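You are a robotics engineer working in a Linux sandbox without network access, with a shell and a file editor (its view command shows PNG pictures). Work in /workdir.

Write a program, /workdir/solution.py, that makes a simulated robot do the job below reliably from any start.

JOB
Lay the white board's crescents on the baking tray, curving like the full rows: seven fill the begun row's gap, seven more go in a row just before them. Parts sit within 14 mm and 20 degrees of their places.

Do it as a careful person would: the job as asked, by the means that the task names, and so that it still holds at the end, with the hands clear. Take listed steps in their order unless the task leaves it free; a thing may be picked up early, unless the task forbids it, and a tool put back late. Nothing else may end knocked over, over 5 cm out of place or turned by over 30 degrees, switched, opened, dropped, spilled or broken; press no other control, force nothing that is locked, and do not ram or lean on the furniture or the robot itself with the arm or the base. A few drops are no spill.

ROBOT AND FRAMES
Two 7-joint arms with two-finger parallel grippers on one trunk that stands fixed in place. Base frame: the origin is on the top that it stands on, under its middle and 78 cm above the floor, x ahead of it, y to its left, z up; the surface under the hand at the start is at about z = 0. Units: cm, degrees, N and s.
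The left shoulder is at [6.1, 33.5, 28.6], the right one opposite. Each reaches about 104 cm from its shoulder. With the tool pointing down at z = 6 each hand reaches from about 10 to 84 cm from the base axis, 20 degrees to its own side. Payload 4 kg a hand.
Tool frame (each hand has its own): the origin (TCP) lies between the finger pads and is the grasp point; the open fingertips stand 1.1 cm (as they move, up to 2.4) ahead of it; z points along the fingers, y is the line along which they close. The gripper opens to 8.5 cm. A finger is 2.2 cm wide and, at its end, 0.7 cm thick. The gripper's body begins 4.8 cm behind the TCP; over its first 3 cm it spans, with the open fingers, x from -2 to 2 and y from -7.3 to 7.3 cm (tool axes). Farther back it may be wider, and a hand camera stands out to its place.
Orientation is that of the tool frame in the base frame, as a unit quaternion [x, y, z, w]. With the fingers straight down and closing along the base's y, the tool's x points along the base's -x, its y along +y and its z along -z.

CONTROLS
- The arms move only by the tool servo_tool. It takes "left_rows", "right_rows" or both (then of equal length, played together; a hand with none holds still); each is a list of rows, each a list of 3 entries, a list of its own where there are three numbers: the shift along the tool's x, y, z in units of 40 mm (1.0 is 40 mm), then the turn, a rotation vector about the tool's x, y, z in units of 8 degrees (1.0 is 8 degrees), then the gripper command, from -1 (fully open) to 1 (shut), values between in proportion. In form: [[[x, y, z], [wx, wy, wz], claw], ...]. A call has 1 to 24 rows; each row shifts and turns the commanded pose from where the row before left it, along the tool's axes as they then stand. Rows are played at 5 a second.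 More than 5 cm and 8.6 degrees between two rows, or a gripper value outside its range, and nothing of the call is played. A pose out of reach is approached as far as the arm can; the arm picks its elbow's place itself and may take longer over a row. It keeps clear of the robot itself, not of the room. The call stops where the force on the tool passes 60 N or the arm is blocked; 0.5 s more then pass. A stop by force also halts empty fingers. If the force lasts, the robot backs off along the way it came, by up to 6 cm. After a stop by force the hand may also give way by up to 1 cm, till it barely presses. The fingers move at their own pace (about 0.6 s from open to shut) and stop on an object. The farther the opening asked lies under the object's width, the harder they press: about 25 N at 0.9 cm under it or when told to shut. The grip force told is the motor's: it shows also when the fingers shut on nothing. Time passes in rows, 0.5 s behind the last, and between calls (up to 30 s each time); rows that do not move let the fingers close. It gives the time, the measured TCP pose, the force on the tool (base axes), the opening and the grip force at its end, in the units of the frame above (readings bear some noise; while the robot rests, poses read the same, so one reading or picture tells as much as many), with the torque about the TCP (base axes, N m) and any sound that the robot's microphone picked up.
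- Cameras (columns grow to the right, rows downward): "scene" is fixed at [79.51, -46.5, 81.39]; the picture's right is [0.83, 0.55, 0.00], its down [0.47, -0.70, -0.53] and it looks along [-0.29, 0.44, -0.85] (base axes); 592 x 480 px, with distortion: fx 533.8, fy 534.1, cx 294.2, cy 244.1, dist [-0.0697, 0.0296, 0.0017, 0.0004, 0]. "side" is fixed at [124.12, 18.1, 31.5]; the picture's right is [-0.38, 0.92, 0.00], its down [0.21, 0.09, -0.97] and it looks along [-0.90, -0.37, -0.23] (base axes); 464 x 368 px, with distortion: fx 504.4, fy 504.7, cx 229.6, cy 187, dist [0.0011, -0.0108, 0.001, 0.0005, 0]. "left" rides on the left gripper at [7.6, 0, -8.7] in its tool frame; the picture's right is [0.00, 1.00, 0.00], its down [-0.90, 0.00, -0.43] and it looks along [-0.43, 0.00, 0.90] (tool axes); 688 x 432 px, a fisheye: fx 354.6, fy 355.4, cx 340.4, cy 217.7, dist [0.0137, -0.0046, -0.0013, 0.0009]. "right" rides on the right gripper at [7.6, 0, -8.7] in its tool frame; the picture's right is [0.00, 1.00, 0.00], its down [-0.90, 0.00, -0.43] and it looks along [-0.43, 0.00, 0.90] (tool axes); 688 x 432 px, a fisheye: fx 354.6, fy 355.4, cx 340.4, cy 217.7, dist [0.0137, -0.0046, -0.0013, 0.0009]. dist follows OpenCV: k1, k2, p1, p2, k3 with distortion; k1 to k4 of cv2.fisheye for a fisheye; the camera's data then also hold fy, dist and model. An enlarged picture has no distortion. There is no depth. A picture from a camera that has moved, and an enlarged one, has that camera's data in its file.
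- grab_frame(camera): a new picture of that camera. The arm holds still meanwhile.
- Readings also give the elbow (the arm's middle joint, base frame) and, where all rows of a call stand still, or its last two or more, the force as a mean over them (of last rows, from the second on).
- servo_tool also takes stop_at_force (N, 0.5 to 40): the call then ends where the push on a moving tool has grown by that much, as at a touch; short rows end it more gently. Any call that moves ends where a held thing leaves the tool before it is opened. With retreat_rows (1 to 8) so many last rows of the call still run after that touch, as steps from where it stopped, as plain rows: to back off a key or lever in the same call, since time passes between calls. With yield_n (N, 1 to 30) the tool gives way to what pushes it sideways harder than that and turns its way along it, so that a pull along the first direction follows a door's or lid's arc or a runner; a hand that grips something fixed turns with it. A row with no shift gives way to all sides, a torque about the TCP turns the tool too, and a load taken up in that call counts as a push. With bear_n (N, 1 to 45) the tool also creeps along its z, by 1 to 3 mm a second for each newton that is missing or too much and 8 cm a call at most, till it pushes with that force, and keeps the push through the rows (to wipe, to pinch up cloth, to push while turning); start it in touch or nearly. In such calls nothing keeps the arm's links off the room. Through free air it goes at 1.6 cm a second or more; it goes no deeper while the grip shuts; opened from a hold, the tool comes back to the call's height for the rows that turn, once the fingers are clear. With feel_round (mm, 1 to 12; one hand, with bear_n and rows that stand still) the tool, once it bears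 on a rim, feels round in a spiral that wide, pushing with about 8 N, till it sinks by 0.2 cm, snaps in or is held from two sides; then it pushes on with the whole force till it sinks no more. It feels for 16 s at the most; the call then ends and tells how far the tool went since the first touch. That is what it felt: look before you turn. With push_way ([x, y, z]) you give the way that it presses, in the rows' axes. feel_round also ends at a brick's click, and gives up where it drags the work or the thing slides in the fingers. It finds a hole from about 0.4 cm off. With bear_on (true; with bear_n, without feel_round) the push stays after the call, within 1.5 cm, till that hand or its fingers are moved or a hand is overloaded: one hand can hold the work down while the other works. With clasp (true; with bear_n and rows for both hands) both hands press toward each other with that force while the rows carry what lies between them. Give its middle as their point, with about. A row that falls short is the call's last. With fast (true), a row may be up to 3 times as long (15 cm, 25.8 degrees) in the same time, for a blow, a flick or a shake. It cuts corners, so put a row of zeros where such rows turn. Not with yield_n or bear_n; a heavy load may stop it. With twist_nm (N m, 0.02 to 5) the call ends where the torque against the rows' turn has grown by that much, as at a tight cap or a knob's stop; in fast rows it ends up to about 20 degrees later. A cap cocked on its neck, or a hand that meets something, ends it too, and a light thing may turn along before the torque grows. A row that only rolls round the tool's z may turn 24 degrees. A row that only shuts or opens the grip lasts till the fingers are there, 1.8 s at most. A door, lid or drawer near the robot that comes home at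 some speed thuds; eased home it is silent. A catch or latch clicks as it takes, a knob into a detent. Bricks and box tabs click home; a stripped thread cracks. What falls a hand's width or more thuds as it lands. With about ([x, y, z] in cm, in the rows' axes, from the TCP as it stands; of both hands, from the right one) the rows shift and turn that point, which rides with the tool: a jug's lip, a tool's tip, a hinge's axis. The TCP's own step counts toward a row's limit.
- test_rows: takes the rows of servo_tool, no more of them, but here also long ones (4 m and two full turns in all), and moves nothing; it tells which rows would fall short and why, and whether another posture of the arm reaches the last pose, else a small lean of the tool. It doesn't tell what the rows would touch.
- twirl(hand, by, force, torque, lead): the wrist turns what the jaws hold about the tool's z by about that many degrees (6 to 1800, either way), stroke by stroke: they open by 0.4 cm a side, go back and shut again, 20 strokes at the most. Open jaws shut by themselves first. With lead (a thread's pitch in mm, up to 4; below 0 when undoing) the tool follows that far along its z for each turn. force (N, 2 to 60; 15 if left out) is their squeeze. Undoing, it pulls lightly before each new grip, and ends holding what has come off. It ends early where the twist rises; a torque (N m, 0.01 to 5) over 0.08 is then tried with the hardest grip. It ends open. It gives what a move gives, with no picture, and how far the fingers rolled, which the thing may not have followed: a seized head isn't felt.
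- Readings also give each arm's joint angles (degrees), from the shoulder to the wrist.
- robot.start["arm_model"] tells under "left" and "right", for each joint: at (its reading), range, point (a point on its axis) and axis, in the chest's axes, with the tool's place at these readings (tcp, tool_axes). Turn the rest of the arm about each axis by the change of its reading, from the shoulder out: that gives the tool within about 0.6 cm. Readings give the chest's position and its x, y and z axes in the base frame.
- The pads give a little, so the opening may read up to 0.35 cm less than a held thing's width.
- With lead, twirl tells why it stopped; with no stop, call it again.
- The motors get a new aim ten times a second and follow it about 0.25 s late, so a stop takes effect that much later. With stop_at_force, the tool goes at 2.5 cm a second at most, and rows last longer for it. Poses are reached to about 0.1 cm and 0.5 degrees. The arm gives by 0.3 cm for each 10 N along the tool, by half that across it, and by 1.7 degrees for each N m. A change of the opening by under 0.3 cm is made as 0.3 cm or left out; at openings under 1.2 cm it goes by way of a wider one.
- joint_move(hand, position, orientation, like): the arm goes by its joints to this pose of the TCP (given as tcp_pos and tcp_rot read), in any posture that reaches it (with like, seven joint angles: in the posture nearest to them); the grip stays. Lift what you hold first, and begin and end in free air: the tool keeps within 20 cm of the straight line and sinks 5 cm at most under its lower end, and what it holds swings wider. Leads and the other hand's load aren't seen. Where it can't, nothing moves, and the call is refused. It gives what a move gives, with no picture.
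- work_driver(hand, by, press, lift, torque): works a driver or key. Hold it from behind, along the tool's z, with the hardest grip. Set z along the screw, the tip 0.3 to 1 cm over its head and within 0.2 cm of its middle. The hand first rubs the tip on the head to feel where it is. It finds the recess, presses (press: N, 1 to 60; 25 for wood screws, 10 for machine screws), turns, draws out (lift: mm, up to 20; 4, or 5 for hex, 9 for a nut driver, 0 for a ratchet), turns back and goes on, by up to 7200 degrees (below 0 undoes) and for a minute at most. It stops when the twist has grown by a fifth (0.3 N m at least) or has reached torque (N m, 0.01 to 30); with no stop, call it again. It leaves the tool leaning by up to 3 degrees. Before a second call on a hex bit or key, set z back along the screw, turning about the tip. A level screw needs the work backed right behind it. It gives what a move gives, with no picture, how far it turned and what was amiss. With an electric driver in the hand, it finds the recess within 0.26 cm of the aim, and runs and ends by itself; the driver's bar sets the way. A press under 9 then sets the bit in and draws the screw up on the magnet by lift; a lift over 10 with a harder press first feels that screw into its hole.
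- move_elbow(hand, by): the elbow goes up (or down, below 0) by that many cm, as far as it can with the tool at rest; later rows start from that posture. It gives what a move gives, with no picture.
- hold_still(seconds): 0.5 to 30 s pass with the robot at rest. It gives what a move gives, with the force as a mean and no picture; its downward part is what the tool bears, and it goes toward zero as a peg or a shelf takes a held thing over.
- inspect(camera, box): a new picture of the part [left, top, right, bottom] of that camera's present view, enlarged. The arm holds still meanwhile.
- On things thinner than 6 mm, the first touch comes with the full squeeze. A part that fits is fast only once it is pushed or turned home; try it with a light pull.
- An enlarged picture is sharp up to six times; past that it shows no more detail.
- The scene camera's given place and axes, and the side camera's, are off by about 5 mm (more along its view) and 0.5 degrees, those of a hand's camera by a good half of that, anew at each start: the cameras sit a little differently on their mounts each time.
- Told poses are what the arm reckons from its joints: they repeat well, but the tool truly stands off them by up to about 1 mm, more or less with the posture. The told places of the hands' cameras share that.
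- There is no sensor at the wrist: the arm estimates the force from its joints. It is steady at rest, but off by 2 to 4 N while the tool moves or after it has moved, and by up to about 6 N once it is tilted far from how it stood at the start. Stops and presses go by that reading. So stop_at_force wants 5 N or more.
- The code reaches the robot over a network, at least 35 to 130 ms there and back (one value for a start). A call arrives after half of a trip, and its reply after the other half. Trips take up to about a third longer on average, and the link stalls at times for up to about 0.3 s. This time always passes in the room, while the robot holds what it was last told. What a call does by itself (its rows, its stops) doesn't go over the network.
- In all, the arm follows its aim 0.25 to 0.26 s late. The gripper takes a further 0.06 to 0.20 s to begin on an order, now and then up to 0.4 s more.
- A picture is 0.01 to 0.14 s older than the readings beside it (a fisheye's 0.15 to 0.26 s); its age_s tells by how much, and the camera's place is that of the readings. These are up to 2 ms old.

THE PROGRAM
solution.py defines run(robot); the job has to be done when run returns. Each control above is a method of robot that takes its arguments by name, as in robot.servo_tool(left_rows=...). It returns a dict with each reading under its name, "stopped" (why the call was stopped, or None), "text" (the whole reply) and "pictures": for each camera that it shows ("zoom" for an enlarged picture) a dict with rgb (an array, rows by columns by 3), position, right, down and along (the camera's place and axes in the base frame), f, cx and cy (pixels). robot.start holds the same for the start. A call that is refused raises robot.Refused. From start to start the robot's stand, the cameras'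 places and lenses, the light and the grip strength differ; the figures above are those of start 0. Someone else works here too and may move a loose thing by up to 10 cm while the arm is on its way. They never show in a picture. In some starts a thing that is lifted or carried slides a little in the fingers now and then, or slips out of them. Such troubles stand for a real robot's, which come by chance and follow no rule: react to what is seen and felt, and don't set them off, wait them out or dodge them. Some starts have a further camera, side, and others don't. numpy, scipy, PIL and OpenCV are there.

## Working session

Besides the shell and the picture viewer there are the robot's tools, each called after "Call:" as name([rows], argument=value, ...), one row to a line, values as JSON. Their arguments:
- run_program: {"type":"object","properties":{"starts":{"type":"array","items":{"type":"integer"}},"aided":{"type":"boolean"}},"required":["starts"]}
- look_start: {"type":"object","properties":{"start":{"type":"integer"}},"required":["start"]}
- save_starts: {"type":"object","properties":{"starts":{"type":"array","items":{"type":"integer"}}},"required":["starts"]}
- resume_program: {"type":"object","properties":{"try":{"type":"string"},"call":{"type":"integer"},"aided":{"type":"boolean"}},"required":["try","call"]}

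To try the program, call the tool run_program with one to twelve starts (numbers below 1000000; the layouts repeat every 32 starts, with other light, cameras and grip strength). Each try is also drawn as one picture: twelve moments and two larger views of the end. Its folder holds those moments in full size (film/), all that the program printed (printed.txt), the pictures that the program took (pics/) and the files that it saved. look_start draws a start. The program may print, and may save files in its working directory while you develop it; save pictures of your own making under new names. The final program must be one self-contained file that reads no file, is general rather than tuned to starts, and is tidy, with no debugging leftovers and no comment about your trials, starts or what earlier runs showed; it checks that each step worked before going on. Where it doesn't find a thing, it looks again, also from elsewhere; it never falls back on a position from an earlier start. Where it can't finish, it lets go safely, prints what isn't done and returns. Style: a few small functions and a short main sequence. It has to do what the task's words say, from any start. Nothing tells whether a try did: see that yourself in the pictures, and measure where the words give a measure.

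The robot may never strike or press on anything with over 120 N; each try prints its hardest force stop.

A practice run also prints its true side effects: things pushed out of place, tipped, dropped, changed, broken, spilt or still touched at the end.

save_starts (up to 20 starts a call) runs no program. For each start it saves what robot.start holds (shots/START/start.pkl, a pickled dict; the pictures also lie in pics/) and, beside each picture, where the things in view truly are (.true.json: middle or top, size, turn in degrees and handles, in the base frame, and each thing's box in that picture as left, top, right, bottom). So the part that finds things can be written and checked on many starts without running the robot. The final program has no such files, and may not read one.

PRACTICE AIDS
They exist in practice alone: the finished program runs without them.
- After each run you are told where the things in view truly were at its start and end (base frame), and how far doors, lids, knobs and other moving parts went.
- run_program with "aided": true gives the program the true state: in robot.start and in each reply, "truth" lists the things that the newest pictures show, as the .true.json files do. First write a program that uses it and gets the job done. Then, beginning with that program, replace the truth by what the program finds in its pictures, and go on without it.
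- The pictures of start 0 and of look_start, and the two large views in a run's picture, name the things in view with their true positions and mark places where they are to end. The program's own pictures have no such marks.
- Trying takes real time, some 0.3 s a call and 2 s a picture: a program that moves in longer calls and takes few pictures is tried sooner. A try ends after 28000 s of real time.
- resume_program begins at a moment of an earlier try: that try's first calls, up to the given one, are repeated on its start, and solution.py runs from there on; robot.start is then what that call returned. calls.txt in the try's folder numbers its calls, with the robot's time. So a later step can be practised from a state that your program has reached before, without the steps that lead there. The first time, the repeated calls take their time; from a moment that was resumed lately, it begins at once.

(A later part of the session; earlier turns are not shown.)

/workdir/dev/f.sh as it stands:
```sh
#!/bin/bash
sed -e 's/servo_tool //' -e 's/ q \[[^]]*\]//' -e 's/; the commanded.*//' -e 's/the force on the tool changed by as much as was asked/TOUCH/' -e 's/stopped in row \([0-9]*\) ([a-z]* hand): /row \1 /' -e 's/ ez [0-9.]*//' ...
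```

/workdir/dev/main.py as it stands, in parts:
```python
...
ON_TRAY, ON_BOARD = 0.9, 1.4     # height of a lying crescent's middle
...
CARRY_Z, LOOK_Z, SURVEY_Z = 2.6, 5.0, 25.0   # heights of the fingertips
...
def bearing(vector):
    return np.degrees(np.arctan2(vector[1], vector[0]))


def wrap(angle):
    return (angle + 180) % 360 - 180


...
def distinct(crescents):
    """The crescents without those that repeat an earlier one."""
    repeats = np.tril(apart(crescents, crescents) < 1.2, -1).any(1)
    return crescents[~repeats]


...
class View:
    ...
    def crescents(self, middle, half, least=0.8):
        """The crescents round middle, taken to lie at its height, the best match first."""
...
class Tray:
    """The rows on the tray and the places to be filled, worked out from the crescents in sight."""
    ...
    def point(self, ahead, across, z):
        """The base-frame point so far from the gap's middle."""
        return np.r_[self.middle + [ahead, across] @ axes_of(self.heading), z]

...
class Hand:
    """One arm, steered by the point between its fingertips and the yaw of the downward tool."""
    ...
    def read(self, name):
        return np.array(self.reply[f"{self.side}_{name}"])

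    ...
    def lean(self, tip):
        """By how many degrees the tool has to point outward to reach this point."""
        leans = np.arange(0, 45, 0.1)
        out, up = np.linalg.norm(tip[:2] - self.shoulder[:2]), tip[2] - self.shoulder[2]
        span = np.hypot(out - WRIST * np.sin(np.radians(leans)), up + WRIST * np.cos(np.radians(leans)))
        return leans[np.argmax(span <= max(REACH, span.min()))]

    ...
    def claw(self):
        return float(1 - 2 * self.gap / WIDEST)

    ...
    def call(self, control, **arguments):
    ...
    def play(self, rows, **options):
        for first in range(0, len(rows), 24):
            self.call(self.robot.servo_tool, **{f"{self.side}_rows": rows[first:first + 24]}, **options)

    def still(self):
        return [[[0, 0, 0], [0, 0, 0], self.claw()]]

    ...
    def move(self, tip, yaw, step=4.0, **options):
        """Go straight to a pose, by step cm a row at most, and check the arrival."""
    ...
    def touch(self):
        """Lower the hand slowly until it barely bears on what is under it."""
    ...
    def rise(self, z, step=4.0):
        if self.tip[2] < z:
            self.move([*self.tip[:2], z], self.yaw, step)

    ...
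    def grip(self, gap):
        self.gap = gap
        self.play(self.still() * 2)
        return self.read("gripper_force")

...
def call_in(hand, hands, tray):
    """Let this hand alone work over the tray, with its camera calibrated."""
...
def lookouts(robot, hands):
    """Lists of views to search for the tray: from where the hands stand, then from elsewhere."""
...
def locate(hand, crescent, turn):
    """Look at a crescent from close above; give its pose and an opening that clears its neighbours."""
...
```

Call:
run_program(starts=[21,4,2,5], aided=true)

```text
start 21: the program ran to its end; ended at 102 s after 75 calls; force stops 0; side effects: none; picture: runs/011_start21/film.png
truly, at the start (base frame, cm): shaped crescent middle [70.3, -7.1, 1.4], turned 79.0 degrees; shaped crescent middle [65.4, -2.0, 1.4], turned 179.0 degrees; shaped crescent middle [61.2, 2.8, 1.4], turned -169.0 degrees; shaped crescent middle [56.7, 7.9, 1.4], turned 83.0 degrees; shaped crescent middle [52.7, 12.9, 1.4], turned 83.0 degrees; shaped crescent middle [74.1, -3.7, 1.4], turned 86.0 degrees; shaped crescent middle [69.6, 1.4, 1.4], turned -176.0 degrees; shaped crescent middle [65.4, 6.2, 1.4], turned 93.0 degrees; shaped crescent middle [61.0, 11.4, 1.4], turned -169.0 degrees; shaped crescent middle [56.6, 16.6, 1.4], turned 93.0 degrees; shaped crescent middle [75.7, 2.9, 1.4], turned 163.0 degrees; shaped crescent middle [71.9, 7.6, 1.4], turned -173.0 degrees; shaped crescent middle [66.9, 12.7, 1.4], turned 110.0 degrees; shaped crescent middle [62.8, 17.8, 1.4], turned -175.0 degrees; dough crescent middle [53.6, -25.1, 0.9]; dough crescent middle [56.2, -22.7, 0.9]
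truly, at the end (base frame, cm): shaped crescent middle [70.3, -7.1, 1.4], turned 79.0 degrees; shaped crescent middle [65.4, -2.0, 1.4], turned 180.0 degrees; shaped crescent middle [61.2, 2.9, 1.4], turned -168.0 degrees; shaped crescent middle [56.7, 7.9, 1.4], turned 83.0 degrees; shaped crescent middle [52.7, 12.9, 1.4], turned 83.0 degrees; shaped crescent middle [74.1, -3.7, 1.4], turned 86.0 degrees; shaped crescent middle [69.6, 1.4, 1.4], turned -176.0 degrees; shaped crescent middle [65.4, 6.1, 1.4], turned 93.0 degrees; shaped crescent middle [61.0, 11.4, 1.4], turned -169.0 degrees; shaped crescent middle [56.6, 16.6, 1.4], turned 93.0 degrees; shaped crescent middle [75.8, 2.9, 1.4], turned 163.0 degrees; shaped crescent middle [71.9, 7.6, 1.4], turned -173.0 degrees; shaped crescent middle [66.9, 12.7, 1.4], turned 110.0 degrees; shaped crescent middle [62.8, 17.8, 1.4], turned -175.0 degrees; shaping board middle [65.3, 6.5, 0.6], turned 131.0 degrees; square-cornered baking tray middle [52.0, -7.2, 1.5], turned 134.0 degrees
truly, parts that move: mixer speed slider slides from 0 (shut) to 24 (open) mm: 0 at the start, 0 to 0 on the way, 0 at the end
1.92:1.96/0.7,0.1,0.5 1.87:1.91/1.7,1.7,1.8 1.83:1.88/2.1,1.5,2.3 1.80:0.00/-9.0 1.77:1.79/0.1,0.0,0.1 1.74:1.71/0.5,0.1,0.3 1.71:1.74/0.6,0.5,0.3
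1.92:1.96/0.8,0.0,0.8 1.87:1.91/1.5,1.7,1.5 1.83:1.88/1.8,2.0,2.0 1.80:0.00/-9.0 1.77:1.79/0.9,1.1,1.3 1.74:1.76/1.6,2.3,1.8 1.71:0.00/-9.0

start 4: the program ran to its end; ended at 106 s after 74 calls; force stops 0; side effects: none; picture: runs/011_start4/film.png
truly, at the start (base frame, cm): shaped crescent middle [65.3, -28.4, 1.4], turned 36.0 degrees; shaped crescent middle [65.2, -21.4, 1.4], turned 136.0 degrees; shaped crescent middle [65.5, -15.0, 1.4], turned 148.0 degrees; shaped crescent middle [65.7, -8.2, 1.4], turned 40.0 degrees; shaped crescent middle [66.1, -1.8, 1.4], turned 40.0 degrees; shaped crescent middle [70.4, -28.6, 1.4], turned 44.0 degrees; shaped crescent middle [70.7, -21.7, 1.4], turned 141.0 degrees; shaped crescent middle [70.8, -15.4, 1.4], turned 50.0 degrees; shaped crescent middle [71.2, -8.6, 1.4], turned 148.0 degrees; shaped crescent middle [71.5, -1.7, 1.4], turned 50.0 degrees; shaped crescent middle [76.1, -24.9, 1.4], turned 120.0 degrees; shaped crescent middle [76.6, -18.8, 1.4], turned 144.0 degrees; shaped crescent middle [76.4, -11.7, 1.4], turned 67.0 degrees; shaped crescent middle [76.9, -5.1, 1.4], turned 142.0 degrees; mixer speed slider middle [44.0, 9.6, 15.4], slid to 0.0 (shut 0.0, open 2.4); hand mixer middle [46.9, 9.9, 7.5], turned 92.0 degrees
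truly, at the end (base frame, cm): shaped crescent middle [65.3, -28.4, 1.4], turned 36.0 degrees; shaped crescent middle [65.2, -21.4, 1.4], turned 138.0 degrees; shaped crescent middle [65.5, -15.1, 1.4], turned 149.0 degrees; shaped crescent middle [65.7, -8.2, 1.4], turned 40.0 degrees; shaped crescent middle [66.1, -1.8, 1.4], turned 40.0 degrees; shaped crescent middle [70.4, -28.6, 1.4], turned 44.0 degrees; shaped crescent middle [70.7, -21.7, 1.4], turned 141.0 degrees; shaped crescent middle [70.8, -15.4, 1.4], turned 50.0 degrees; shaped crescent middle [71.2, -8.6, 1.4], turned 148.0 degrees; shaped crescent middle [71.5, -1.7, 1.4], turned 50.0 degrees; shaped crescent middle [76.1, -24.9, 1.4], turned 120.0 degrees; shaped crescent middle [76.6, -18.8, 1.4], turned 144.0 degrees; shaped crescent middle [76.4, -11.7, 1.4], turned 67.0 degrees; shaped crescent middle [76.9, -5.1, 1.4], turned 142.0 degrees; shaping board middle [71.0, -15.1, 0.6], turned 88.0 degrees; square-cornered baking tray middle [52.0, -16.1, 1.5], turned 91.0 degrees
truly, parts that move: mixer speed slider slides from 0 (shut) to 24 (open) mm: 0 at the start, 0 to 0 on the way, 0 at the end
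1.92:2.00/0.5,0.7,0.3 1.87:0.00/-9.0 1.83:1.88/1.9,1.7,1.6 1.80:1.88/2.2,2.2,2.2 1.77:1.85/2.3,2.7,2.3 1.74:1.85/2.3,2.5,2.5 1.71:0.00/-9.0
1.92:1.95/0.8,0.8,0.5 1.87:1.93/1.4,1.4,1.0 1.83:1.88/1.5,1.7,1.6 1.80:0.00/-9.0 1.77:1.85/1.3,2.0,0.9 1.74:1.80/2.4,1.9,1.5 1.71:1.80/2.2,3.1,2.1

start 2: the program ran to its end; ended at 103 s after 77 calls; force stops 0; side effects: none; picture: runs/011_start2/film.png
truly, at the start (base frame, cm): shaped crescent middle [58.8, -20.2, 1.4], turned 37.0 degrees; shaped crescent middle [58.5, -13.1, 1.4], turned 137.0 degrees; shaped crescent middle [58.7, -6.7, 1.4], turned 149.0 degrees; shaped crescent middle [58.7, 0.1, 1.4], turned 41.0 degrees; shaped crescent middle [59.1, 6.5, 1.4], turned 41.0 degrees; shaped crescent middle [63.9, -20.2, 1.4], turned 45.0 degrees; shaped crescent middle [64.0, -13.4, 1.4], turned 142.0 degrees; shaped crescent middle [64.0, -7.0, 1.4], turned 51.0 degrees; shaped crescent middle [64.3, -0.2, 1.4], turned 149.0 degrees; shaped crescent middle [64.5, 6.6, 1.4], turned 51.0 degrees; shaped crescent middle [69.5, -16.4, 1.4], turned 121.0 degrees; shaped crescent middle [69.8, -10.3, 1.4], turned 145.0 degrees; shaped crescent middle [69.5, -3.2, 1.4], turned 68.0 degrees; shaped crescent middle [69.9, 3.3, 1.4], turned 143.0 degrees; mixer speed slider middle [36.7, 17.5, 15.4], slid to 0.0 (shut 0.0, open 2.4); hand mixer middle [39.6, 17.8, 7.5], turned 93.0 degrees
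truly, at the end (base frame, cm): shaped crescent middle [58.8, -20.2, 1.4], turned 37.0 degrees; shaped crescent middle [58.5, -13.1, 1.4], turned 139.0 degrees; shaped crescent middle [58.7, -6.6, 1.4], turned 150.0 degrees; shaped crescent middle [58.7, 0.1, 1.4], turned 41.0 degrees; shaped crescent middle [59.1, 6.5, 1.4], turned 41.0 degrees; shaped crescent middle [63.9, -20.2, 1.4], turned 45.0 degrees; shaped crescent middle [64.0, -13.4, 1.4], turned 142.0 degrees; shaped crescent middle [64.0, -7.0, 1.4], turned 51.0 degrees; shaped crescent middle [64.3, -0.2, 1.4], turned 149.0 degrees; shaped crescent middle [64.5, 6.6, 1.4], turned 51.0 degrees; shaped crescent middle [69.5, -16.4, 1.4], turned 121.0 degrees; shaped crescent middle [69.8, -10.3, 1.4], turned 145.0 degrees; shaped crescent middle [69.5, -3.2, 1.4], turned 68.0 degrees; shaped crescent middle [69.9, 3.3, 1.4], turned 143.0 degrees; shaping board middle [64.2, -6.7, 0.6], turned 89.0 degrees; square-cornered baking tray middle [45.2, -8.0, 1.5], turned 92.0 degrees
truly, parts that move: mixer speed slider slides from 0 (shut) to 24 (open) mm: 0 at the start, 0 to 0 on the way, 0 at the end
1.92:1.98/0.9,0.2,0.2 1.87:1.94/1.2,1.1,1.2 1.83:1.86/2.6,1.1,2.2 1.80:0.00/-9.0 1.77:1.79/0.0,0.1,0.1 1.74:1.71/0.9,0.7,0.9 1.71:1.75/0.5,0.6,0.8
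1.92:1.98/0.4,0.8,0.4 1.87:1.94/1.3,0.5,1.3 1.83:1.86/1.9,1.9,1.7 1.80:0.00/-9.0 1.77:1.75/1.0,1.3,1.0 1.74:1.79/0.4,1.8,0.8 1.71:1.75/1.9,2.1,2.5

start 5: the program ran to its end; ended at 98 s after 79 calls; force stops 0; side effects: none; picture: runs/011_start5/film.png
truly, at the start (base frame, cm): shaped crescent middle [57.6, -31.0, 1.4], turned 36.0 degrees; shaped crescent middle [57.4, -24.0, 1.4], turned 136.0 degrees; shaped crescent middle [57.7, -17.6, 1.4], turned 148.0 degrees; shaped crescent middle [57.9, -10.8, 1.4], turned 40.0 degrees; shaped crescent middle [58.4, -4.4, 1.4], turned 40.0 degrees; shaped crescent middle [62.6, -31.2, 1.4], turned 44.0 degrees; shaped crescent middle [62.9, -24.3, 1.4], turned 141.0 degrees; shaped crescent middle [63.0, -18.0, 1.4], turned 50.0 degrees; shaped crescent middle [63.4, -11.2, 1.4], turned 148.0 degrees; shaped crescent middle [63.7, -4.3, 1.4], turned 50.0 degrees; shaped crescent middle [68.3, -27.5, 1.4], turned 120.0 degrees; shaped crescent middle [68.8, -21.4, 1.4], turned 144.0 degrees; shaped crescent middle [68.6, -14.3, 1.4], turned 67.0 degrees; shaped crescent middle [69.1, -7.7, 1.4], turned 142.0 degrees; dough crescent middle [45.2, -36.3, 0.8]; mixer speed slider middle [36.2, 7.1, 15.4], slid to 0.0 (shut 0.0, open 2.4)
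truly, at the end (base frame, cm): shaped crescent middle [57.6, -31.0, 1.4], turned 36.0 degrees; shaped crescent middle [57.5, -23.9, 1.4], turned 135.0 degrees; shaped crescent middle [57.8, -17.6, 1.4], turned 146.0 degrees; shaped crescent middle [57.9, -10.8, 1.4], turned 40.0 degrees; shaped crescent middle [58.4, -4.4, 1.4], turned 40.0 degrees; shaped crescent middle [62.6, -31.2, 1.4], turned 44.0 degrees; shaped crescent middle [62.9, -24.3, 1.4], turned 141.0 degrees; shaped crescent middle [63.0, -18.0, 1.4], turned 50.0 degrees; shaped crescent middle [63.4, -11.2, 1.4], turned 148.0 degrees; shaped crescent middle [63.7, -4.3, 1.4], turned 50.0 degrees; shaped crescent middle [68.3, -27.5, 1.4], turned 120.0 degrees; shaped crescent middle [68.8, -21.4, 1.4], turned 144.0 degrees; shaped crescent middle [68.6, -14.3, 1.4], turned 67.0 degrees; shaped crescent middle [69.1, -7.7, 1.4], turned 142.0 degrees; shaping board middle [63.2, -17.7, 0.6], turned 88.0 degrees; square-cornered baking tray middle [44.2, -18.7, 1.5], turned 91.0 degrees
truly, parts that move: mixer speed slider slides from 0 (shut) to 24 (open) mm: 0 at the start, 0 to 0 on the way, 0 at the end
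1.92:2.00/0.3,0.2,1.0 1.87:1.93/0.2,0.4,1.0 1.83:1.88/1.1,1.5,1.3 1.80:1.88/1.4,1.7,2.1 1.77:1.85/2.4,2.2,2.3 1.74:1.85/2.1,2.4,2.8 1.71:1.85/3.2,2.2,2.6
1.92:1.93/1.4,0.3,0.7 1.87:1.88/1.4,1.2,1.0 1.83:0.00/-9.0 1.80:1.88/1.2,0.8,0.9 1.77:1.85/1.4,0.8,1.3 1.74:1.80/2.5,1.6,2.0 1.71:1.80/1.7,1.9,1.7
```

```bash
cd /workdir && cat > dev/exp_grip2.py <<'E'

def run(robot):
    hands=[Hand(robot,'left'),Hand(robot,'right')]
    seen=[v.crescents(np.r_[v.eye[:2]+28*v.axes[:2,2],ON_TRAY],36) for v in next(lookouts(robot,hands))]
    tray=Tray(distinct(np.concatenate(seen)))
    hand=hands[1]
    call_in(hand,hands,tray)
    for a,v,t,mode in ((14,-6.4,52,0),(14.1,0,64,0),(14.1,-13.4,-48,1),(25.2,-3.6,60,1),(24.9,3.5,-17,1),(25.4,10.1,58,1)):
        c=np.r_[tray.point(a,v,1.4),tray.heading+t]
        if hand.lean(c)>10: continue
        try:
            c,gap=locate(hand,c,90);yaw=c[3]+90
            hand.move([*c[:2],CARRY_Z],yaw,step=1.0);hand.touch();z=hand.tip[2];z0=hand.read('tcp_pos')[2]
            out=['L%.1f rel %d z %.2f'%(hand.lean(c),wrap(c[3]-bearing(c[:2]-hand.shoulder[:2])),z)]
            if mode==0:
                hand.move(hand.tip+[0,0,.22],yaw)
                for gap in (1.83,1.80,1.77,1.71,1.65):
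                    hand.grip(2.25)
                    try: f=hand.grip(gap)
                    except Trouble: f=-9
                    out.append('%.2f:%.2f/%.1f'%(gap,hand.read('finger_gap'),f))
                hand.grip(2.3)
            else:
                for lift in ((.2,.3,.4,.5) if hand.lean(c)<2 else (.1,.17,.24,.32)):
                    hand.grip(2.4);hand.move([*c[:2],z+lift],yaw);hand.grip(2.1)
                    dz=hand.read('tcp_pos')[2]-z0
                    try: f=hand.grip(1.72)
                    except Trouble: f=-9
                    g=hand.read('finger_gap')
                    try:
                        hand.rise(hand.tip[2]+.5,.3);f2=hand.read('gripper_force')
                        if f2>.8: hand.move([*c[:2],z+lift+.05],yaw,.3)
                    except Trouble: f2=-9
                    out.append('%.2f(%.2f):%.2f/%.1f^%.1f'%(lift,dz,g,f,f2))
                hand.grip(2.3)
            print(' '.join(out));hand.rise(5,1)
        except Trouble as e: print(e)
E
cat dev/main.py dev/exp_grip2.py > solution.py
```

```text
(no output)
```

Call:
run_program(starts=[21,4,1], aided=true)

```text
start 21: the program ran to its end; ended at 171 s after 124 calls; force stops 0; side effects: none; picture: runs/012_start21/film.png
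truly, at the start (base frame, cm): shaped crescent middle [70.3, -7.1, 1.4], turned 79.0 degrees; shaped crescent middle [65.4, -2.0, 1.4], turned 179.0 degrees; shaped crescent middle [61.2, 2.8, 1.4], turned -169.0 degrees; shaped crescent middle [56.7, 7.9, 1.4], turned 83.0 degrees; shaped crescent middle [52.7, 12.9, 1.4], turned 83.0 degrees; shaped crescent middle [74.1, -3.7, 1.4], turned 86.0 degrees; shaped crescent middle [69.6, 1.4, 1.4], turned -176.0 degrees; shaped crescent middle [65.4, 6.2, 1.4], turned 93.0 degrees; shaped crescent middle [61.0, 11.4, 1.4], turned -169.0 degrees; shaped crescent middle [56.6, 16.6, 1.4], turned 93.0 degrees; shaped crescent middle [75.7, 2.9, 1.4], turned 163.0 degrees; shaped crescent middle [71.9, 7.6, 1.4], turned -173.0 degrees; shaped crescent middle [66.9, 12.7, 1.4], turned 110.0 degrees; shaped crescent middle [62.8, 17.8, 1.4], turned -175.0 degrees; dough crescent middle [53.6, -25.1, 0.9]; dough crescent middle [56.2, -22.7, 0.9]
truly, at the end (base frame, cm): shaped crescent middle [70.3, -7.0, 1.4], turned 79.0 degrees; shaped crescent middle [65.4, -2.0, 1.4], turned -179.0 degrees; shaped crescent middle [61.2, 2.9, 1.4], turned -169.0 degrees; shaped crescent middle [56.7, 8.0, 1.4], turned 83.0 degrees; shaped crescent middle [52.8, 13.0, 1.4], turned 83.0 degrees; shaped crescent middle [74.1, -3.7, 1.4], turned 86.0 degrees; shaped crescent middle [69.7, 1.5, 1.4], turned -176.0 degrees; shaped crescent middle [65.4, 6.2, 1.4], turned 93.0 degrees; shaped crescent middle [61.1, 11.4, 1.4], turned -169.0 degrees; shaped crescent middle [56.6, 16.7, 1.4], turned 93.0 degrees; shaped crescent middle [75.8, 2.9, 1.4], turned 163.0 degrees; shaped crescent middle [71.9, 7.6, 1.4], turned -173.0 degrees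; shaped crescent middle [67.0, 12.7, 1.4], turned 111.0 degrees; shaped crescent middle [62.8, 17.9, 1.4], turned -180.0 degrees; shaping board middle [65.4, 6.5, 0.6], turned 131.0 degrees; dough crescent middle [40.2, 4.9, 0.9]
truly, parts that move: mixer speed slider slides from 0 (shut) to 24 (open) mm: 0 at the start, 0 to 0 on the way, 0 at the end
L0.0 rel 65 z 0.78 1.83:1.79/4.3 1.80:1.85/-9.0 1.77:1.76/0.2 1.71:1.76/0.0 1.65:1.68/1.3
L0.0 rel 71 z 0.78 1.83:1.88/2.1 1.80:1.79/-9.0 1.77:1.85/0.7 1.71:1.65/4.9 1.65:1.71/3.5
L0.0 rel -28 z 0.79 0.20(0.14):1.79/4.0^3.7 0.30(0.31):1.76/-9.0^0.1 0.40(0.42):1.79/1.0^0.1 0.50(0.49):1.76/0.3^0.0
L8.6 rel -12 z 1.08 0.10(0.11):1.40/28.6^-9.0 0.17(0.17):1.71/0.1^0.0 0.24(0.27):1.71/0.0^0.1 0.32(0.30):1.71/0.1^0.1
L8.7 rel 58 z 1.06 0.10(0.14):1.71/0.9^0.1 0.17(0.22):1.71/0.5^0.1 0.24(0.24):1.71/0.2^0.1 0.32(0.36):1.71/0.2^0.1

start 4: the program ran to its end; ended at 189 s after 131 calls; force stops 0; side effects: shaped broken; picture: runs/012_start4/film.png
truly, at the start (base frame, cm): shaped crescent middle [65.3, -28.4, 1.4], turned 36.0 degrees; shaped crescent middle [65.2, -21.4, 1.4], turned 136.0 degrees; shaped crescent middle [65.5, -15.0, 1.4], turned 148.0 degrees; shaped crescent middle [65.7, -8.2, 1.4], turned 40.0 degrees; shaped crescent middle [66.1, -1.8, 1.4], turned 40.0 degrees; shaped crescent middle [70.4, -28.6, 1.4], turned 44.0 degrees; shaped crescent middle [70.7, -21.7, 1.4], turned 141.0 degrees; shaped crescent middle [70.8, -15.4, 1.4], turned 50.0 degrees; shaped crescent middle [71.2, -8.6, 1.4], turned 148.0 degrees; shaped crescent middle [71.5, -1.7, 1.4], turned 50.0 degrees; shaped crescent middle [76.1, -24.9, 1.4], turned 120.0 degrees; shaped crescent middle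 [76.6, -18.8, 1.4], turned 144.0 degrees; shaped crescent middle [76.4, -11.7, 1.4], turned 67.0 degrees; shaped crescent middle [76.9, -5.1, 1.4], turned 142.0 degrees; mixer speed slider middle [44.0, 9.6, 15.4], slid to 0.0 (shut 0.0, open 2.4); hand mixer middle [46.9, 9.9, 7.5], turned 92.0 degrees
truly, at the end (base frame, cm): shaped crescent middle [65.7, -25.4, 1.4], turned 40.0 degrees; shaped crescent middle [65.3, -21.3, 1.4], turned 136.0 degrees; shaped crescent middle [65.5, -15.0, 1.4], turned 148.0 degrees; shaped crescent middle [65.7, -8.2, 1.4], turned 40.0 degrees; shaped crescent middle [66.2, -1.8, 1.4], turned 40.0 degrees; shaped crescent middle [70.5, -28.6, 1.4], turned 44.0 degrees; shaped crescent middle [70.7, -21.7, 1.4], turned 141.0 degrees; shaped crescent middle [70.8, -15.4, 1.4], turned 50.0 degrees; shaped crescent middle [71.2, -8.6, 1.4], turned 148.0 degrees; shaped crescent middle [71.5, -1.7, 1.4], turned 50.0 degrees; shaped crescent middle [76.2, -24.9, 1.4], turned 120.0 degrees; shaped crescent middle [76.6, -18.8, 1.4], turned 142.0 degrees; shaped crescent middle [76.4, -11.7, 1.4], turned 68.0 degrees; shaped crescent middle [76.8, -5.1, 1.4], turned 140.0 degrees; shaping board middle [71.0, -15.1, 0.6], turned 88.0 degrees; dough crescent middle [51.6, 0.8, 0.9]
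truly, parts that move: mixer speed slider slides from 0 (shut) to 24 (open) mm: 0 at the start, 0 to 0 on the way, 0 at the end
L0.0 rel 39 z 0.81 1.83:1.88/-9.0 1.80:1.85/1.8 1.77:1.85/2.3 1.71:1.85/-9.0 1.65:1.68/-9.0
L0.0 rel 45 z 0.77 1.83:1.88/-9.0 1.80:1.88/2.2 1.77:1.85/2.2 1.71:1.80/3.1 1.65:1.75/3.3
a crescent is no longer where it was
L1.3 rel 46 z 0.81 0.20(0.19):1.80/3.5^3.0 0.30(0.31):1.80/3.5^3.2 0.40(0.39):1.85/3.4^3.1 0.50(0.44):1.68/0.1^0.1
L4.1 rel -35 z 0.93 0.10(0.11):1.85/3.2^3.0 0.17(0.23):1.85/3.0^2.9 0.24(0.24):1.85/2.9^3.2 0.32(0.39):1.80/2.2^1.6
L8.6 rel 35 z 1.10 0.10(0.12):1.75/1.6^0.1 0.17(0.19):1.73/0.2^0.1 0.24(0.27):1.73/0.1^0.1 0.32(0.28):1.73/0.6^0.1

start 1: the program ran to its end; ended at 218 s after 160 calls; force stops 0; side effects: none; picture: runs/012_start1/film.png
truly, at the start (base frame, cm): shaped crescent middle [68.5, -35.7, 1.4], turned 38.0 degrees; shaped crescent middle [68.1, -28.6, 1.4], turned 139.0 degrees; shaped crescent middle [68.1, -22.3, 1.4], turned 150.0 degrees; shaped crescent middle [68.0, -15.4, 1.4], turned 42.0 degrees; shaped crescent middle [68.3, -9.0, 1.4], turned 42.0 degrees; shaped crescent middle [73.6, -35.6, 1.4], turned 46.0 degrees; shaped crescent middle [73.6, -28.8, 1.4], turned 143.0 degrees; shaped crescent middle [73.4, -22.4, 1.4], turned 52.0 degrees; shaped crescent middle [73.6, -15.6, 1.4], turned 150.0 degrees; shaped crescent middle [73.6, -8.8, 1.4], turned 52.0 degrees; shaped crescent middle [79.1, -31.7, 1.4], turned 122.0 degrees; shaped crescent middle [79.3, -25.6, 1.4], turned 146.0 degrees; shaped crescent middle [78.9, -18.5, 1.4], turned 69.0 degrees; shaped crescent middle [79.1, -11.9, 1.4], turned 144.0 degrees; mixer speed slider middle [45.7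, 1.6, 15.4], slid to 0.0 (shut 0.0, open 2.4); hand mixer middle [48.6, 1.9, 7.5], turned 95.0 degrees
truly, at the end (base frame, cm): shaped crescent middle [68.4, -35.8, 1.4], turned 37.0 degrees; shaped crescent middle [68.1, -28.6, 1.4], turned 138.0 degrees; shaped crescent middle [68.1, -22.3, 1.4], turned 151.0 degrees; shaped crescent middle [68.1, -15.4, 1.4], turned 42.0 degrees; shaped crescent middle [68.3, -9.0, 1.4], turned 42.0 degrees; shaped crescent middle [73.6, -35.6, 1.4], turned 46.0 degrees; shaped crescent middle [73.6, -28.8, 1.4], turned 143.0 degrees; shaped crescent middle [73.4, -22.4, 1.4], turned 52.0 degrees; shaped crescent middle [73.6, -15.6, 1.4], turned 150.0 degrees; shaped crescent middle [73.6, -8.7, 1.4], turned 52.0 degrees; shaped crescent middle [79.2, -31.7, 1.4], turned 122.0 degrees; shaped crescent middle [79.3, -25.5, 1.4], turned 146.0 degrees; shaped crescent middle [78.9, -18.5, 1.4], turned 70.0 degrees; shaped crescent middle [79.1, -12.0, 1.4], turned 143.0 degrees; shaping board middle [73.6, -22.1, 0.6], turned 91.0 degrees; dough crescent middle [53.6, -6.9, 0.9]
truly, parts that move: mixer speed slider slides from 0 (shut) to 24 (open) mm: 0 at the start, 0 to 0 on the way, 0 at the end
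L0.0 rel 48 z 0.76 1.83:1.60/12.8 1.80:1.92/-9.0 1.77:1.88/1.7 1.71:1.83/2.8 1.65:1.76/4.0
L0.0 rel 54 z 0.78 1.83:1.92/-9.0 1.80:1.88/1.2 1.77:1.88/1.3 1.71:1.83/3.2 1.65:1.81/3.8
L0.0 rel -44 z 0.78 0.20(0.18):1.81/7.3^-9.0 0.30(0.29):1.83/2.6^1.3 0.40(0.40):1.83/2.0^1.4 0.50(0.47):1.76/1.2^-9.0
L2.8 rel 55 z 0.86 0.10(0.07):1.88/1.8^2.0 0.17(0.22):1.88/2.3^3.0 0.24(0.26):1.83/2.4^2.9 0.32(0.32):1.83/1.2^-9.0
L4.1 rel -27 z 0.93 0.10(0.14):1.83/3.5^3.4 0.17(0.14):1.83/2.7^1.9 0.24(0.32):1.83/1.5^1.4 0.32(0.34):1.81/1.9^1.7
L7.0 rel 43 z 1.06 0.10(0.11):1.83/3.1^2.5 0.17(0.15):1.81/0.8^0.0 0.24(0.21):1.76/0.0^0.1 0.32(0.33):1.72/0.2^0.0
```

```bash
cd /workdir && sed -n '/^22 /,/^44 /p;/^141 /,/^146 /p' runs/010_start21/log.txt | dev/f.sh; sed -n 20,50p runs/010_start21/calls.txt | cut -c1-200; python3 - <<'E'
import re
for d in ('010_start21','010_start4','010_start23','008_start0'):
    pt=0;out=[];pg=9
    for l in open(f'runs/{d}/log.txt'):
        m=re.match(r'(\d+) servo_tool (\w+) (\d+) t ([\d.]+) \[(.*?)\] F \[(.*?)\] gap ([\d.-]+) gf ([\d.-]+)',l)
        if m:
            t=float(m[4]);g=float(m[7])
            if m[3]=='2' and 1.92<pg<2.12 and g<1.95 and ppg>2.5: out.append('%.1f:%s/%s%s'%(t-pt,m[7],m[8],'!' if 'left the tool' in l else ''))
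            pt=t;ppg=pg;pg=g
    print(d,' '.join(out))
E
```

```text
22 right 4 t 46.1 [65.33, -1.93, 4.97] F [-1.4, 1.0, -2.2] gap 3.05 gf 0.1  
23 right 16 t 49.2 [65.36, -1.9, 3.13] F [-1.2, 1.8, -0.8] gap 3.05 gf 0.2 row 13 TOUCH
24 right 2 t 50.2 [65.36, -1.94, 3.23] F [-1.5, 1.6, -2.1] gap 3.05 gf 0.0  
25 right 2 t 51.3 [65.36, -1.94, 3.23] F [-1.5, 1.6, -2.0] gap 2.04 gf 0.0  
26 right 2 t 52.3 [65.36, -1.94, 3.25] F [-1.5, 1.4, -1.7] gap 1.43 gf 25.4  
27 right 2 t 53.3 [65.36, -1.94, 3.24] F [-1.5, 1.5, -2.1] gap 2.27 gf 0.1  
   >> Looking again: the fingers have not found a crescent.
28 right 2 t 54.2 [65.36, -1.94, 3.25] F [-1.5, 1.6, -2.1] gap 2.27 gf 0.2  
29 right 6 t 56.0 [65.38, -1.93, 7.43] F [-0.5, 1.8, -2.6] gap 2.27 gf 0.1  
30 right 8 t 58.2 [66.85, -2.42, 27.4] F [-0.2, 2.8, -0.8] gap 2.27 gf 0.1  
32 right 6 t 61.4 [56.24, 9.48, 27.36] F [1.3, 1.0, -2.3] gap 2.27 gf 0.0  
   >> 14 loose, 14 empty
34 right 10 t 65.3 [61.14, 3.23, 7.32] F [-2.0, -0.4, -1.2] gap 2.97 gf 0.1  
   >> right 90 [61.18, 2.87, 1.4, 105.31] -> [48.01, -3.45, 0.9, 41.74] lean 0.0 3.0
36 right 4 t 67.2 [61.21, 2.83, 4.98] F [-1.0, 1.2, -2.3] gap 2.97 gf 0.1  
37 right 16 t 70.3 [61.21, 2.82, 3.14] F [0.6, 1.2, -0.1] gap 2.97 gf 0.1 row 12 TOUCH
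38 right 2 t 71.3 [61.21, 2.82, 3.22] F [-0.1, 1.8, -1.3] gap 2.97 gf 0.1  
39 right 2 t 72.6 [61.22, 2.82, 3.22] F [-0.1, 2.0, -1.2] gap 1.99 gf 1.3  
40 right 2 t 73.8 [61.22, 2.82, 3.23] F [0.0, 1.9, -0.9] gap 1.71 gf 6.3  
41 right 3 t 75.0 [61.19, 2.92, 3.67] F [1.1, 1.5, -1.6] gap 1.71 gf 6.6  
42 right 3 t 76.1 [61.19, 2.9, 4.91] F [-0.5, -0.7, -1.8] gap 1.71 gf 6.9  
43 right 10 t 78.7 [53.23, 1.13, 4.98] F [-1.6, -0.3, -1.9] gap 1.71 gf 6.6  
44 grab_frame right new truth: [(53.1, 1.1, 3.1, 128.0, 0)]
141 left 16 t 224.6 [65.56, 6.19, 3.12] F [1.5, -1.1, 0.8] gap 3.05 gf 0.1 row 13 TOUCH
142 left 2 t 225.6 [65.58, 6.18, 3.22] F [1.2, -1.3, -0.4] gap 3.05 gf 0.1  
143 left 2 t 226.9 [65.58, 6.19, 3.22] F [1.2, -1.3, -0.4] gap 2.04 gf 0.0  
144 left 2 t 227.9 [65.59, 6.18, 3.23] F [1.3, -1.3, -0.3] gap 1.71 gf 7.2  
145 left 2 t 229.2 [65.59, 6.19, 3.23] F [1.2, -1.4, -0.3] gap 2.32 gf 0.0  
   >> Looking again: the fingers have not found a crescent.
146 left 2 t 230.2 [65.59, 6.18, 3.23] F [1.2, -1.3, -0.3] gap 2.32 gf 0.1  
20 44.2 s servo_tool
21 44.2 s grab_frame
22 46.1 s servo_tool
23 49.2 s servo_tool
24 50.2 s servo_tool
25 51.3 s servo_tool
26 52.3 s servo_tool
27 53.3 s servo_tool
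28 54.2 s servo_tool
29 56.0 s servo_tool
30 58.2 s servo_tool
31 58.2 s grab_frame
32 61.4 s servo_tool
33 61.5 s grab_frame
34 65.3 s servo_tool
35 65.4 s grab_frame
36 67.2 s servo_tool
37 70.3 s servo_tool
38 71.3 s servo_tool
39 72.6 s servo_tool
40 73.8 s servo_tool
41 75.0 s servo_tool
42 76.1 s servo_tool
43 78.7 s servo_tool
44 78.8 s grab_frame
45 80.2 s servo_tool
46 82.0 s servo_tool
47 83.2 s servo_tool
48 84.7 s servo_tool
49 85.7 s servo_tool
50 85.8 s grab_frame
010_start21 1.0:1.43/25.4 1.2:1.71/6.3 0.9:1.79/3.7 1.0:1.76/6.2 1.6:1.68/0.1! 1.6:1.71/0.0! 1.2:1.71/6.9 1.0:1.71/7.2 1.7:1.65/0.0! 1.6:1.71/0.1! 1.0:1.79/4.0 1.0:1.79/4.0 0.9:1.76/5.7 1.5:1.68/0.0! 0.9:1.71/0.1 0.9:1.68/0.0 1.0:1.68/0.4 1.0:1.71/0.1 1.0:1.76/5.0 0.9:1.71/0.0 1.0:1.68/0.0 0.9:1.65/0.0 1.0:1.65/0.1 0.9:1.65/0.0 1.0:1.68/0.0 1.0:1.71/0.4 0.9:1.71/0.1 1.0:1.65/0.1 1.0:1.68/0.0 1.0:1.68/0.2 0.9:1.71/0.2
010_start4 1.2:1.8/4.4 1.0:1.8/4.6 0.9:1.8/3.3 2.0:1.73/0.8! 1.9:1.88/4.1! 1.8:1.93/0.1! 1.9:1.85/4.0! 1.8:1.73/0.5! 1.6:1.88/3.9! 1.0:1.8/3.7 1.0:1.68/0.8 1.5:1.8/1.5! 1.2:1.8/4.6 1.0:1.75/10.2 1.0:1.8/4.6 1.0:1.73/1.8 1.0:1.8/3.7 1.0:1.75/2.9 1.0:1.75/0.5 1.0:1.8/3.5 1.0:1.68/0.9 1.0:1.8/2.3 1.2:1.68/3.0 1.1:1.73/0.2
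010_start23 1.0:1.83/2.5 1.0:1.8/2.7 1.2:1.8/2.7 1.3:1.8/2.6 1.2:1.8/3.4 1.2:1.8/3.3 1.2:1.8/2.7 1.2:1.8/2.9 1.2:1.8/3.1 1.2:1.8/3.1 1.2:1.8/3.1 1.2:1.8/3.0 1.3:1.8/2.5 1.2:1.8/2.5
008_start0 1.1:1.84/4.2 0.9:1.76/1.4 1.2:1.84/2.4 1.2:1.84/2.7 1.1:1.84/2.4 0.9:1.76/1.4 1.0:1.84/3.0 1.0:1.84/2.3 0.9:1.84/2.7 0.9:1.84/2.7 1.7:1.76/3.5 0.9:1.8/3.4 1.0:1.84/3.2 1.0:1.84/4.3 1.0:1.8/2.3
```

```bash
cd /workdir && cat > dev/exp_grip3.py <<'E'

def run(robot):
    hands=[Hand(robot,'left'),Hand(robot,'right')]
    seen=[v.crescents(np.r_[v.eye[:2]+28*v.axes[:2,2],ON_TRAY],36) for v in next(lookouts(robot,hands))]
    tray=Tray(distinct(np.concatenate(seen)))
    hand=hands[1]
    call_in(hand,hands,tray)
    r=robot.test_rows(right_rows=hand.still());print(list(r.keys()))
    poll=(lambda:robot.test_rows(right_rows=hand.still())) if 'right_finger_gap' in r else (lambda:robot.grab_frame(camera='right'))
    for (a,v,t),start,ask in (((14,-6.4,52),2.25,1.83),((14.1,0,64),2.25,1.68),((19.4,-6.7,57),7.0,1.83),((19.4,-.3,-34),7.0,1.68)):
        c=np.r_[tray.point(a,v,1.4),tray.heading+t]
        try:
            c,gap=locate(hand,c,90);yaw=c[3]+90
            hand.move([*c[:2],CARRY_Z],yaw,step=1.0);hand.touch()
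            hand.move(hand.tip+[0,0,.22],yaw)
            for rep in range(2):
                hand.grip(start);t0=hand.reply['time_s'];hand.gap=ask
                r=robot.servo_tool(right_rows=[[[0,0,.002*(1-2*rep)],[0,0,0],hand.claw()]])
                out=['%.2f>%.2f'%(start,ask),'STOP' if r['stopped'] else '']
                for k in range(9):
                    out.append('%.1f:%.2f/%.1f'%(r['time_s']-t0,r['right_finger_gap'],r['right_gripper_force']))
                    r=poll()
                print(' '.join(out))
            hand.grip(2.4);hand.rise(5,1)
        except Trouble as e: print(e)
E
cat dev/main.py dev/exp_grip3.py > solution.py
```

```text
(no output)
```

Call:
run_program(starts=[21,1,0], aided=true)

```text
start 21: the program crashed; ended at 40 s after 20 calls; force stops 0; side effects: shaped is still touched; picture: runs/013_start21/film.png
truly, at the start (base frame, cm): shaped crescent middle [70.3, -7.1, 1.4], turned 79.0 degrees; shaped crescent middle [65.4, -2.0, 1.4], turned 179.0 degrees; shaped crescent middle [61.2, 2.8, 1.4], turned -169.0 degrees; shaped crescent middle [56.7, 7.9, 1.4], turned 83.0 degrees; shaped crescent middle [52.7, 12.9, 1.4], turned 83.0 degrees; shaped crescent middle [74.1, -3.7, 1.4], turned 86.0 degrees; shaped crescent middle [69.6, 1.4, 1.4], turned -176.0 degrees; shaped crescent middle [65.4, 6.2, 1.4], turned 93.0 degrees; shaped crescent middle [61.0, 11.4, 1.4], turned -169.0 degrees; shaped crescent middle [56.6, 16.6, 1.4], turned 93.0 degrees; shaped crescent middle [75.7, 2.9, 1.4], turned 163.0 degrees; shaped crescent middle [71.9, 7.6, 1.4], turned -173.0 degrees; shaped crescent middle [66.9, 12.7, 1.4], turned 110.0 degrees; shaped crescent middle [62.8, 17.8, 1.4],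 turned -175.0 degrees; dough crescent middle [53.6, -25.1, 0.9]; dough crescent middle [56.2, -22.7, 0.9]
truly, at the end (base frame, cm): shaped crescent middle [70.3, -7.1, 1.4], turned 79.0 degrees; shaped crescent middle [65.4, -2.0, 1.4], turned 180.0 degrees; shaped crescent middle [61.2, 2.8, 1.4], turned -169.0 degrees; shaped crescent middle [56.7, 7.9, 1.4], turned 83.0 degrees; shaped crescent middle [52.7, 12.9, 1.4], turned 83.0 degrees; shaped crescent middle [74.1, -3.7, 1.4], turned 86.0 degrees; shaped crescent middle [69.6, 1.5, 1.4], turned -176.0 degrees; shaped crescent middle [65.4, 6.2, 1.4], turned 93.0 degrees; shaped crescent middle [61.0, 11.4, 1.4], turned -169.0 degrees; shaped crescent middle [56.6, 16.6, 1.4], turned 93.0 degrees; shaped crescent middle [75.8, 2.9, 1.4], turned 163.0 degrees; shaped crescent middle [71.9, 7.6, 1.4], turned -173.0 degrees; shaped crescent middle [66.9, 12.7, 1.4], turned 110.0 degrees; shaped crescent middle [62.8, 17.8, 1.4], turned -175.0 degrees; shaping board middle [65.3, 6.5, 0.6], turned 131.0 degrees; dough crescent middle [64.6, -14.2, 0.9]
truly, parts that move: mixer speed slider slides from 0 (shut) to 24 (open) mm: 0 at the start, 0 to 0 on the way, 0 at the end
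['stopped', 'text', 'every row is in reach', 'truth', 'pictures']
Traceback (most recent call last):
  File "solution.py", line 621, in run
    out.append('%.1f:%.2f/%.1f'%(r['time_s']-t0,r['right_finger_gap'],r['right_gripper_force']))
                                 ~^^^^^^^^^^
KeyError: 'time_s'

start 1: the program crashed; ended at 37 s after 21 calls; force stops 0; side effects: shaped is still touched; picture: runs/013_start1/film.png
truly, at the start (base frame, cm): shaped crescent middle [68.5, -35.7, 1.4], turned 38.0 degrees; shaped crescent middle [68.1, -28.6, 1.4], turned 139.0 degrees; shaped crescent middle [68.1, -22.3, 1.4], turned 150.0 degrees; shaped crescent middle [68.0, -15.4, 1.4], turned 42.0 degrees; shaped crescent middle [68.3, -9.0, 1.4], turned 42.0 degrees; shaped crescent middle [73.6, -35.6, 1.4], turned 46.0 degrees; shaped crescent middle [73.6, -28.8, 1.4], turned 143.0 degrees; shaped crescent middle [73.4, -22.4, 1.4], turned 52.0 degrees; shaped crescent middle [73.6, -15.6, 1.4], turned 150.0 degrees; shaped crescent middle [73.6, -8.8, 1.4], turned 52.0 degrees; shaped crescent middle [79.1, -31.7, 1.4], turned 122.0 degrees; shaped crescent middle [79.3, -25.6, 1.4], turned 146.0 degrees; shaped crescent middle [78.9, -18.5, 1.4], turned 69.0 degrees; shaped crescent middle [79.1, -11.9, 1.4], turned 144.0 degrees; mixer speed slider middle [45.7, 1.6, 15.4], slid to 0.0 (shut 0.0, open 2.4); hand mixer middle [48.6, 1.9, 7.5], turned 95.0 degrees
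truly, at the end (base frame, cm): shaped crescent middle [68.5, -35.7, 1.4], turned 38.0 degrees; shaped crescent middle [68.1, -28.6, 1.4], turned 139.0 degrees; shaped crescent middle [68.1, -22.3, 1.4], turned 150.0 degrees; shaped crescent middle [68.0, -15.4, 1.4], turned 42.0 degrees; shaped crescent middle [68.3, -9.0, 1.4], turned 42.0 degrees; shaped crescent middle [73.6, -35.6, 1.4], turned 46.0 degrees; shaped crescent middle [73.6, -28.8, 1.4], turned 143.0 degrees; shaped crescent middle [73.4, -22.4, 1.4], turned 52.0 degrees; shaped crescent middle [73.6, -15.6, 1.4], turned 150.0 degrees; shaped crescent middle [73.6, -8.8, 1.4], turned 52.0 degrees; shaped crescent middle [79.1, -31.7, 1.4], turned 122.0 degrees; shaped crescent middle [79.3, -25.6, 1.4], turned 146.0 degrees; shaped crescent middle [78.9, -18.5, 1.4], turned 69.0 degrees; shaped crescent middle [79.1, -11.9, 1.4], turned 144.0 degrees; shaping board middle [73.6, -22.1, 0.6], turned 91.0 degrees; dough crescent middle [59.6, -37.3, 0.9]
truly, parts that move: mixer speed slider slides from 0 (shut) to 24 (open) mm: 0 at the start, 0 to 0 on the way, 0 at the end
['stopped', 'text', 'every row is in reach', 'truth', 'pictures']
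Traceback (most recent call last):
  File "solution.py", line 621, in run
    out.append('%.1f:%.2f/%.1f'%(r['time_s']-t0,r['right_finger_gap'],r['right_gripper_force']))
                                 ~^^^^^^^^^^
KeyError: 'time_s'

start 0: the program crashed; ended at 41 s after 20 calls; force stops 0; side effects: shaped is still touched; picture: runs/013_start0/film.png
truly, at the start (base frame, cm): shaped crescent middle [63.9, -26.8, 1.4], turned 38.0 degrees; shaped crescent middle [63.5, -19.8, 1.4], turned 138.0 degrees; shaped crescent middle [63.5, -13.4, 1.4], turned 150.0 degrees; shaped crescent middle [63.5, -6.6, 1.4], turned 42.0 degrees; shaped crescent middle [63.7, -0.2, 1.4], turned 42.0 degrees; shaped crescent middle [69.0, -26.8, 1.4], turned 46.0 degrees; shaped crescent middle [69.0, -20.0, 1.4], turned 143.0 degrees; shaped crescent middle [68.9, -13.6, 1.4], turned 52.0 degrees; shaped crescent middle [69.0, -6.8, 1.4], turned 150.0 degrees; shaped crescent middle [69.1, 0.1, 1.4], turned 52.0 degrees; shaped crescent middle [74.6, -22.9, 1.4], turned 122.0 degrees; shaped crescent middle [74.7, -16.8, 1.4], turned 146.0 degrees; shaped crescent middle [74.3, -9.7, 1.4], turned 69.0 degrees; shaped crescent middle [74.6, -3.1, 1.4], turned 144.0 degrees; mixer speed slider middle [41.2, 10.5, 15.4], slid to 0.0 (shut 0.0, open 2.4); hand mixer middle [44.1, 10.8, 7.5], turned 94.0 degrees
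truly, at the end (base frame, cm): shaped crescent middle [63.9, -26.8, 1.4], turned 38.0 degrees; shaped crescent middle [63.6, -19.7, 1.4], turned 140.0 degrees; shaped crescent middle [63.5, -13.4, 1.4], turned 150.0 degrees; shaped crescent middle [63.5, -6.6, 1.4], turned 42.0 degrees; shaped crescent middle [63.7, -0.2, 1.4], turned 42.0 degrees; shaped crescent middle [69.0, -26.8, 1.4], turned 46.0 degrees; shaped crescent middle [69.0, -20.0, 1.4], turned 143.0 degrees; shaped crescent middle [68.9, -13.6, 1.4], turned 52.0 degrees; shaped crescent middle [69.0, -6.8, 1.4], turned 150.0 degrees; shaped crescent middle [69.1, 0.1, 1.4], turned 52.0 degrees; shaped crescent middle [74.6, -22.9, 1.4], turned 122.0 degrees; shaped crescent middle [74.7, -16.8, 1.4], turned 146.0 degrees; shaped crescent middle [74.3, -9.7, 1.4], turned 69.0 degrees; shaped crescent middle [74.6, -3.1, 1.4], turned 144.0 degrees; shaping board middle [69.0, -13.3, 0.6], turned 90.0 degrees; dough crescent middle [55.0, -28.5, 0.9]
truly, parts that move: mixer speed slider slides from 0 (shut) to 24 (open) mm: 0 at the start, 0 to 0 on the way, 0 at the end
['stopped', 'text', 'every row is in reach', 'truth', 'pictures']
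Traceback (most recent call last):
  File "solution.py", line 621, in run
    out.append('%.1f:%.2f/%.1f'%(r['time_s']-t0,r['right_finger_gap'],r['right_gripper_force']))
                                 ~^^^^^^^^^^
KeyError: 'time_s'
```

```bash
cd /workdir && cat > dev/exp_grip4.py <<'E'

CR=[(14.1,-13.4,-48),(13.9,-6.4,52),(14.1,0,64),(14.2,6.8,-44),(14.6,13.2,-44),(19.7,6.5,64),(19.4,-.3,-34),(19.4,-6.7,57),(19.2,-13.5,-40),(24.9,-9.7,36),(25.2,-3.6,60),(24.9,3.5,-17),(20,13.4,-34),(25.4,10.1,58)]
def run(robot):
    hands=[Hand(robot,'left'),Hand(robot,'right')]
    seen=[v.crescents(np.r_[v.eye[:2]+28*v.axes[:2,2],ON_TRAY],36) for v in next(lookouts(robot,hands))]
    tray=Tray(distinct(np.concatenate(seen)))
    hand=hands[1]
    call_in(hand,hands,tray)
    k=0
    for a,v,t in CR:
        c=np.r_[tray.point(a,v,1.4),tray.heading+t]
        if hand.lean(c)>3: continue
        mode='ABCDE'[k%5];k+=1;out=[mode]
        def note(tag=''): out.append('%s%.2f/%.1f'%(tag,hand.read('finger_gap'),hand.read('gripper_force')))
        def do(f,tag=''):
            try: f()
            except Trouble: tag+='!'
            note(tag)
        try:
            c,gap=locate(hand,c,90);yaw=c[3]+90
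            hand.move([*c[:2],1.5],yaw,step=1.0);hand.touch()
            hand.gap=2.25;hand.move(hand.tip+[0,0,.2],yaw);low=hand.tip.copy()
            if mode=='A': do(lambda:hand.grip(1.92))
            if mode=='B': do(lambda:hand.grip(1.88))
            if mode=='C':
                hand.gap=1.78;do(lambda:hand.play([[[0,0,-.005],[0,0,0],hand.claw()]]))
            if mode=='D': do(lambda:hand.grip(1.95));do(lambda:hand.grip(1.64))
            if mode=='E':
                hand.gap=1.78;do(lambda:hand.play(hand.still()))
            for _ in range(2): do(lambda:hand.call(robot.hold_still,seconds=.5),'h')
            do(lambda:hand.rise(low[2]+.6,.3),'^')
            z=[x['centre'][2] for x in robot.grab_frame(camera='right')['truth'] if x['name']=='shaped crescent' and np.hypot(*(np.array(x['centre'][:2])-c[:2]))<1.5]
            out.append(str(z))
            if z and z[0]>1.7: do(lambda:hand.move(low+[0,0,.05],yaw,.3),'v')
            print(' '.join(out))
            hand.grip(2.4);hand.rise(5,1)
        except Trouble as e: print(e)
E
cat dev/main.py dev/exp_grip4.py > solution.py
```

```text
(no output)
```

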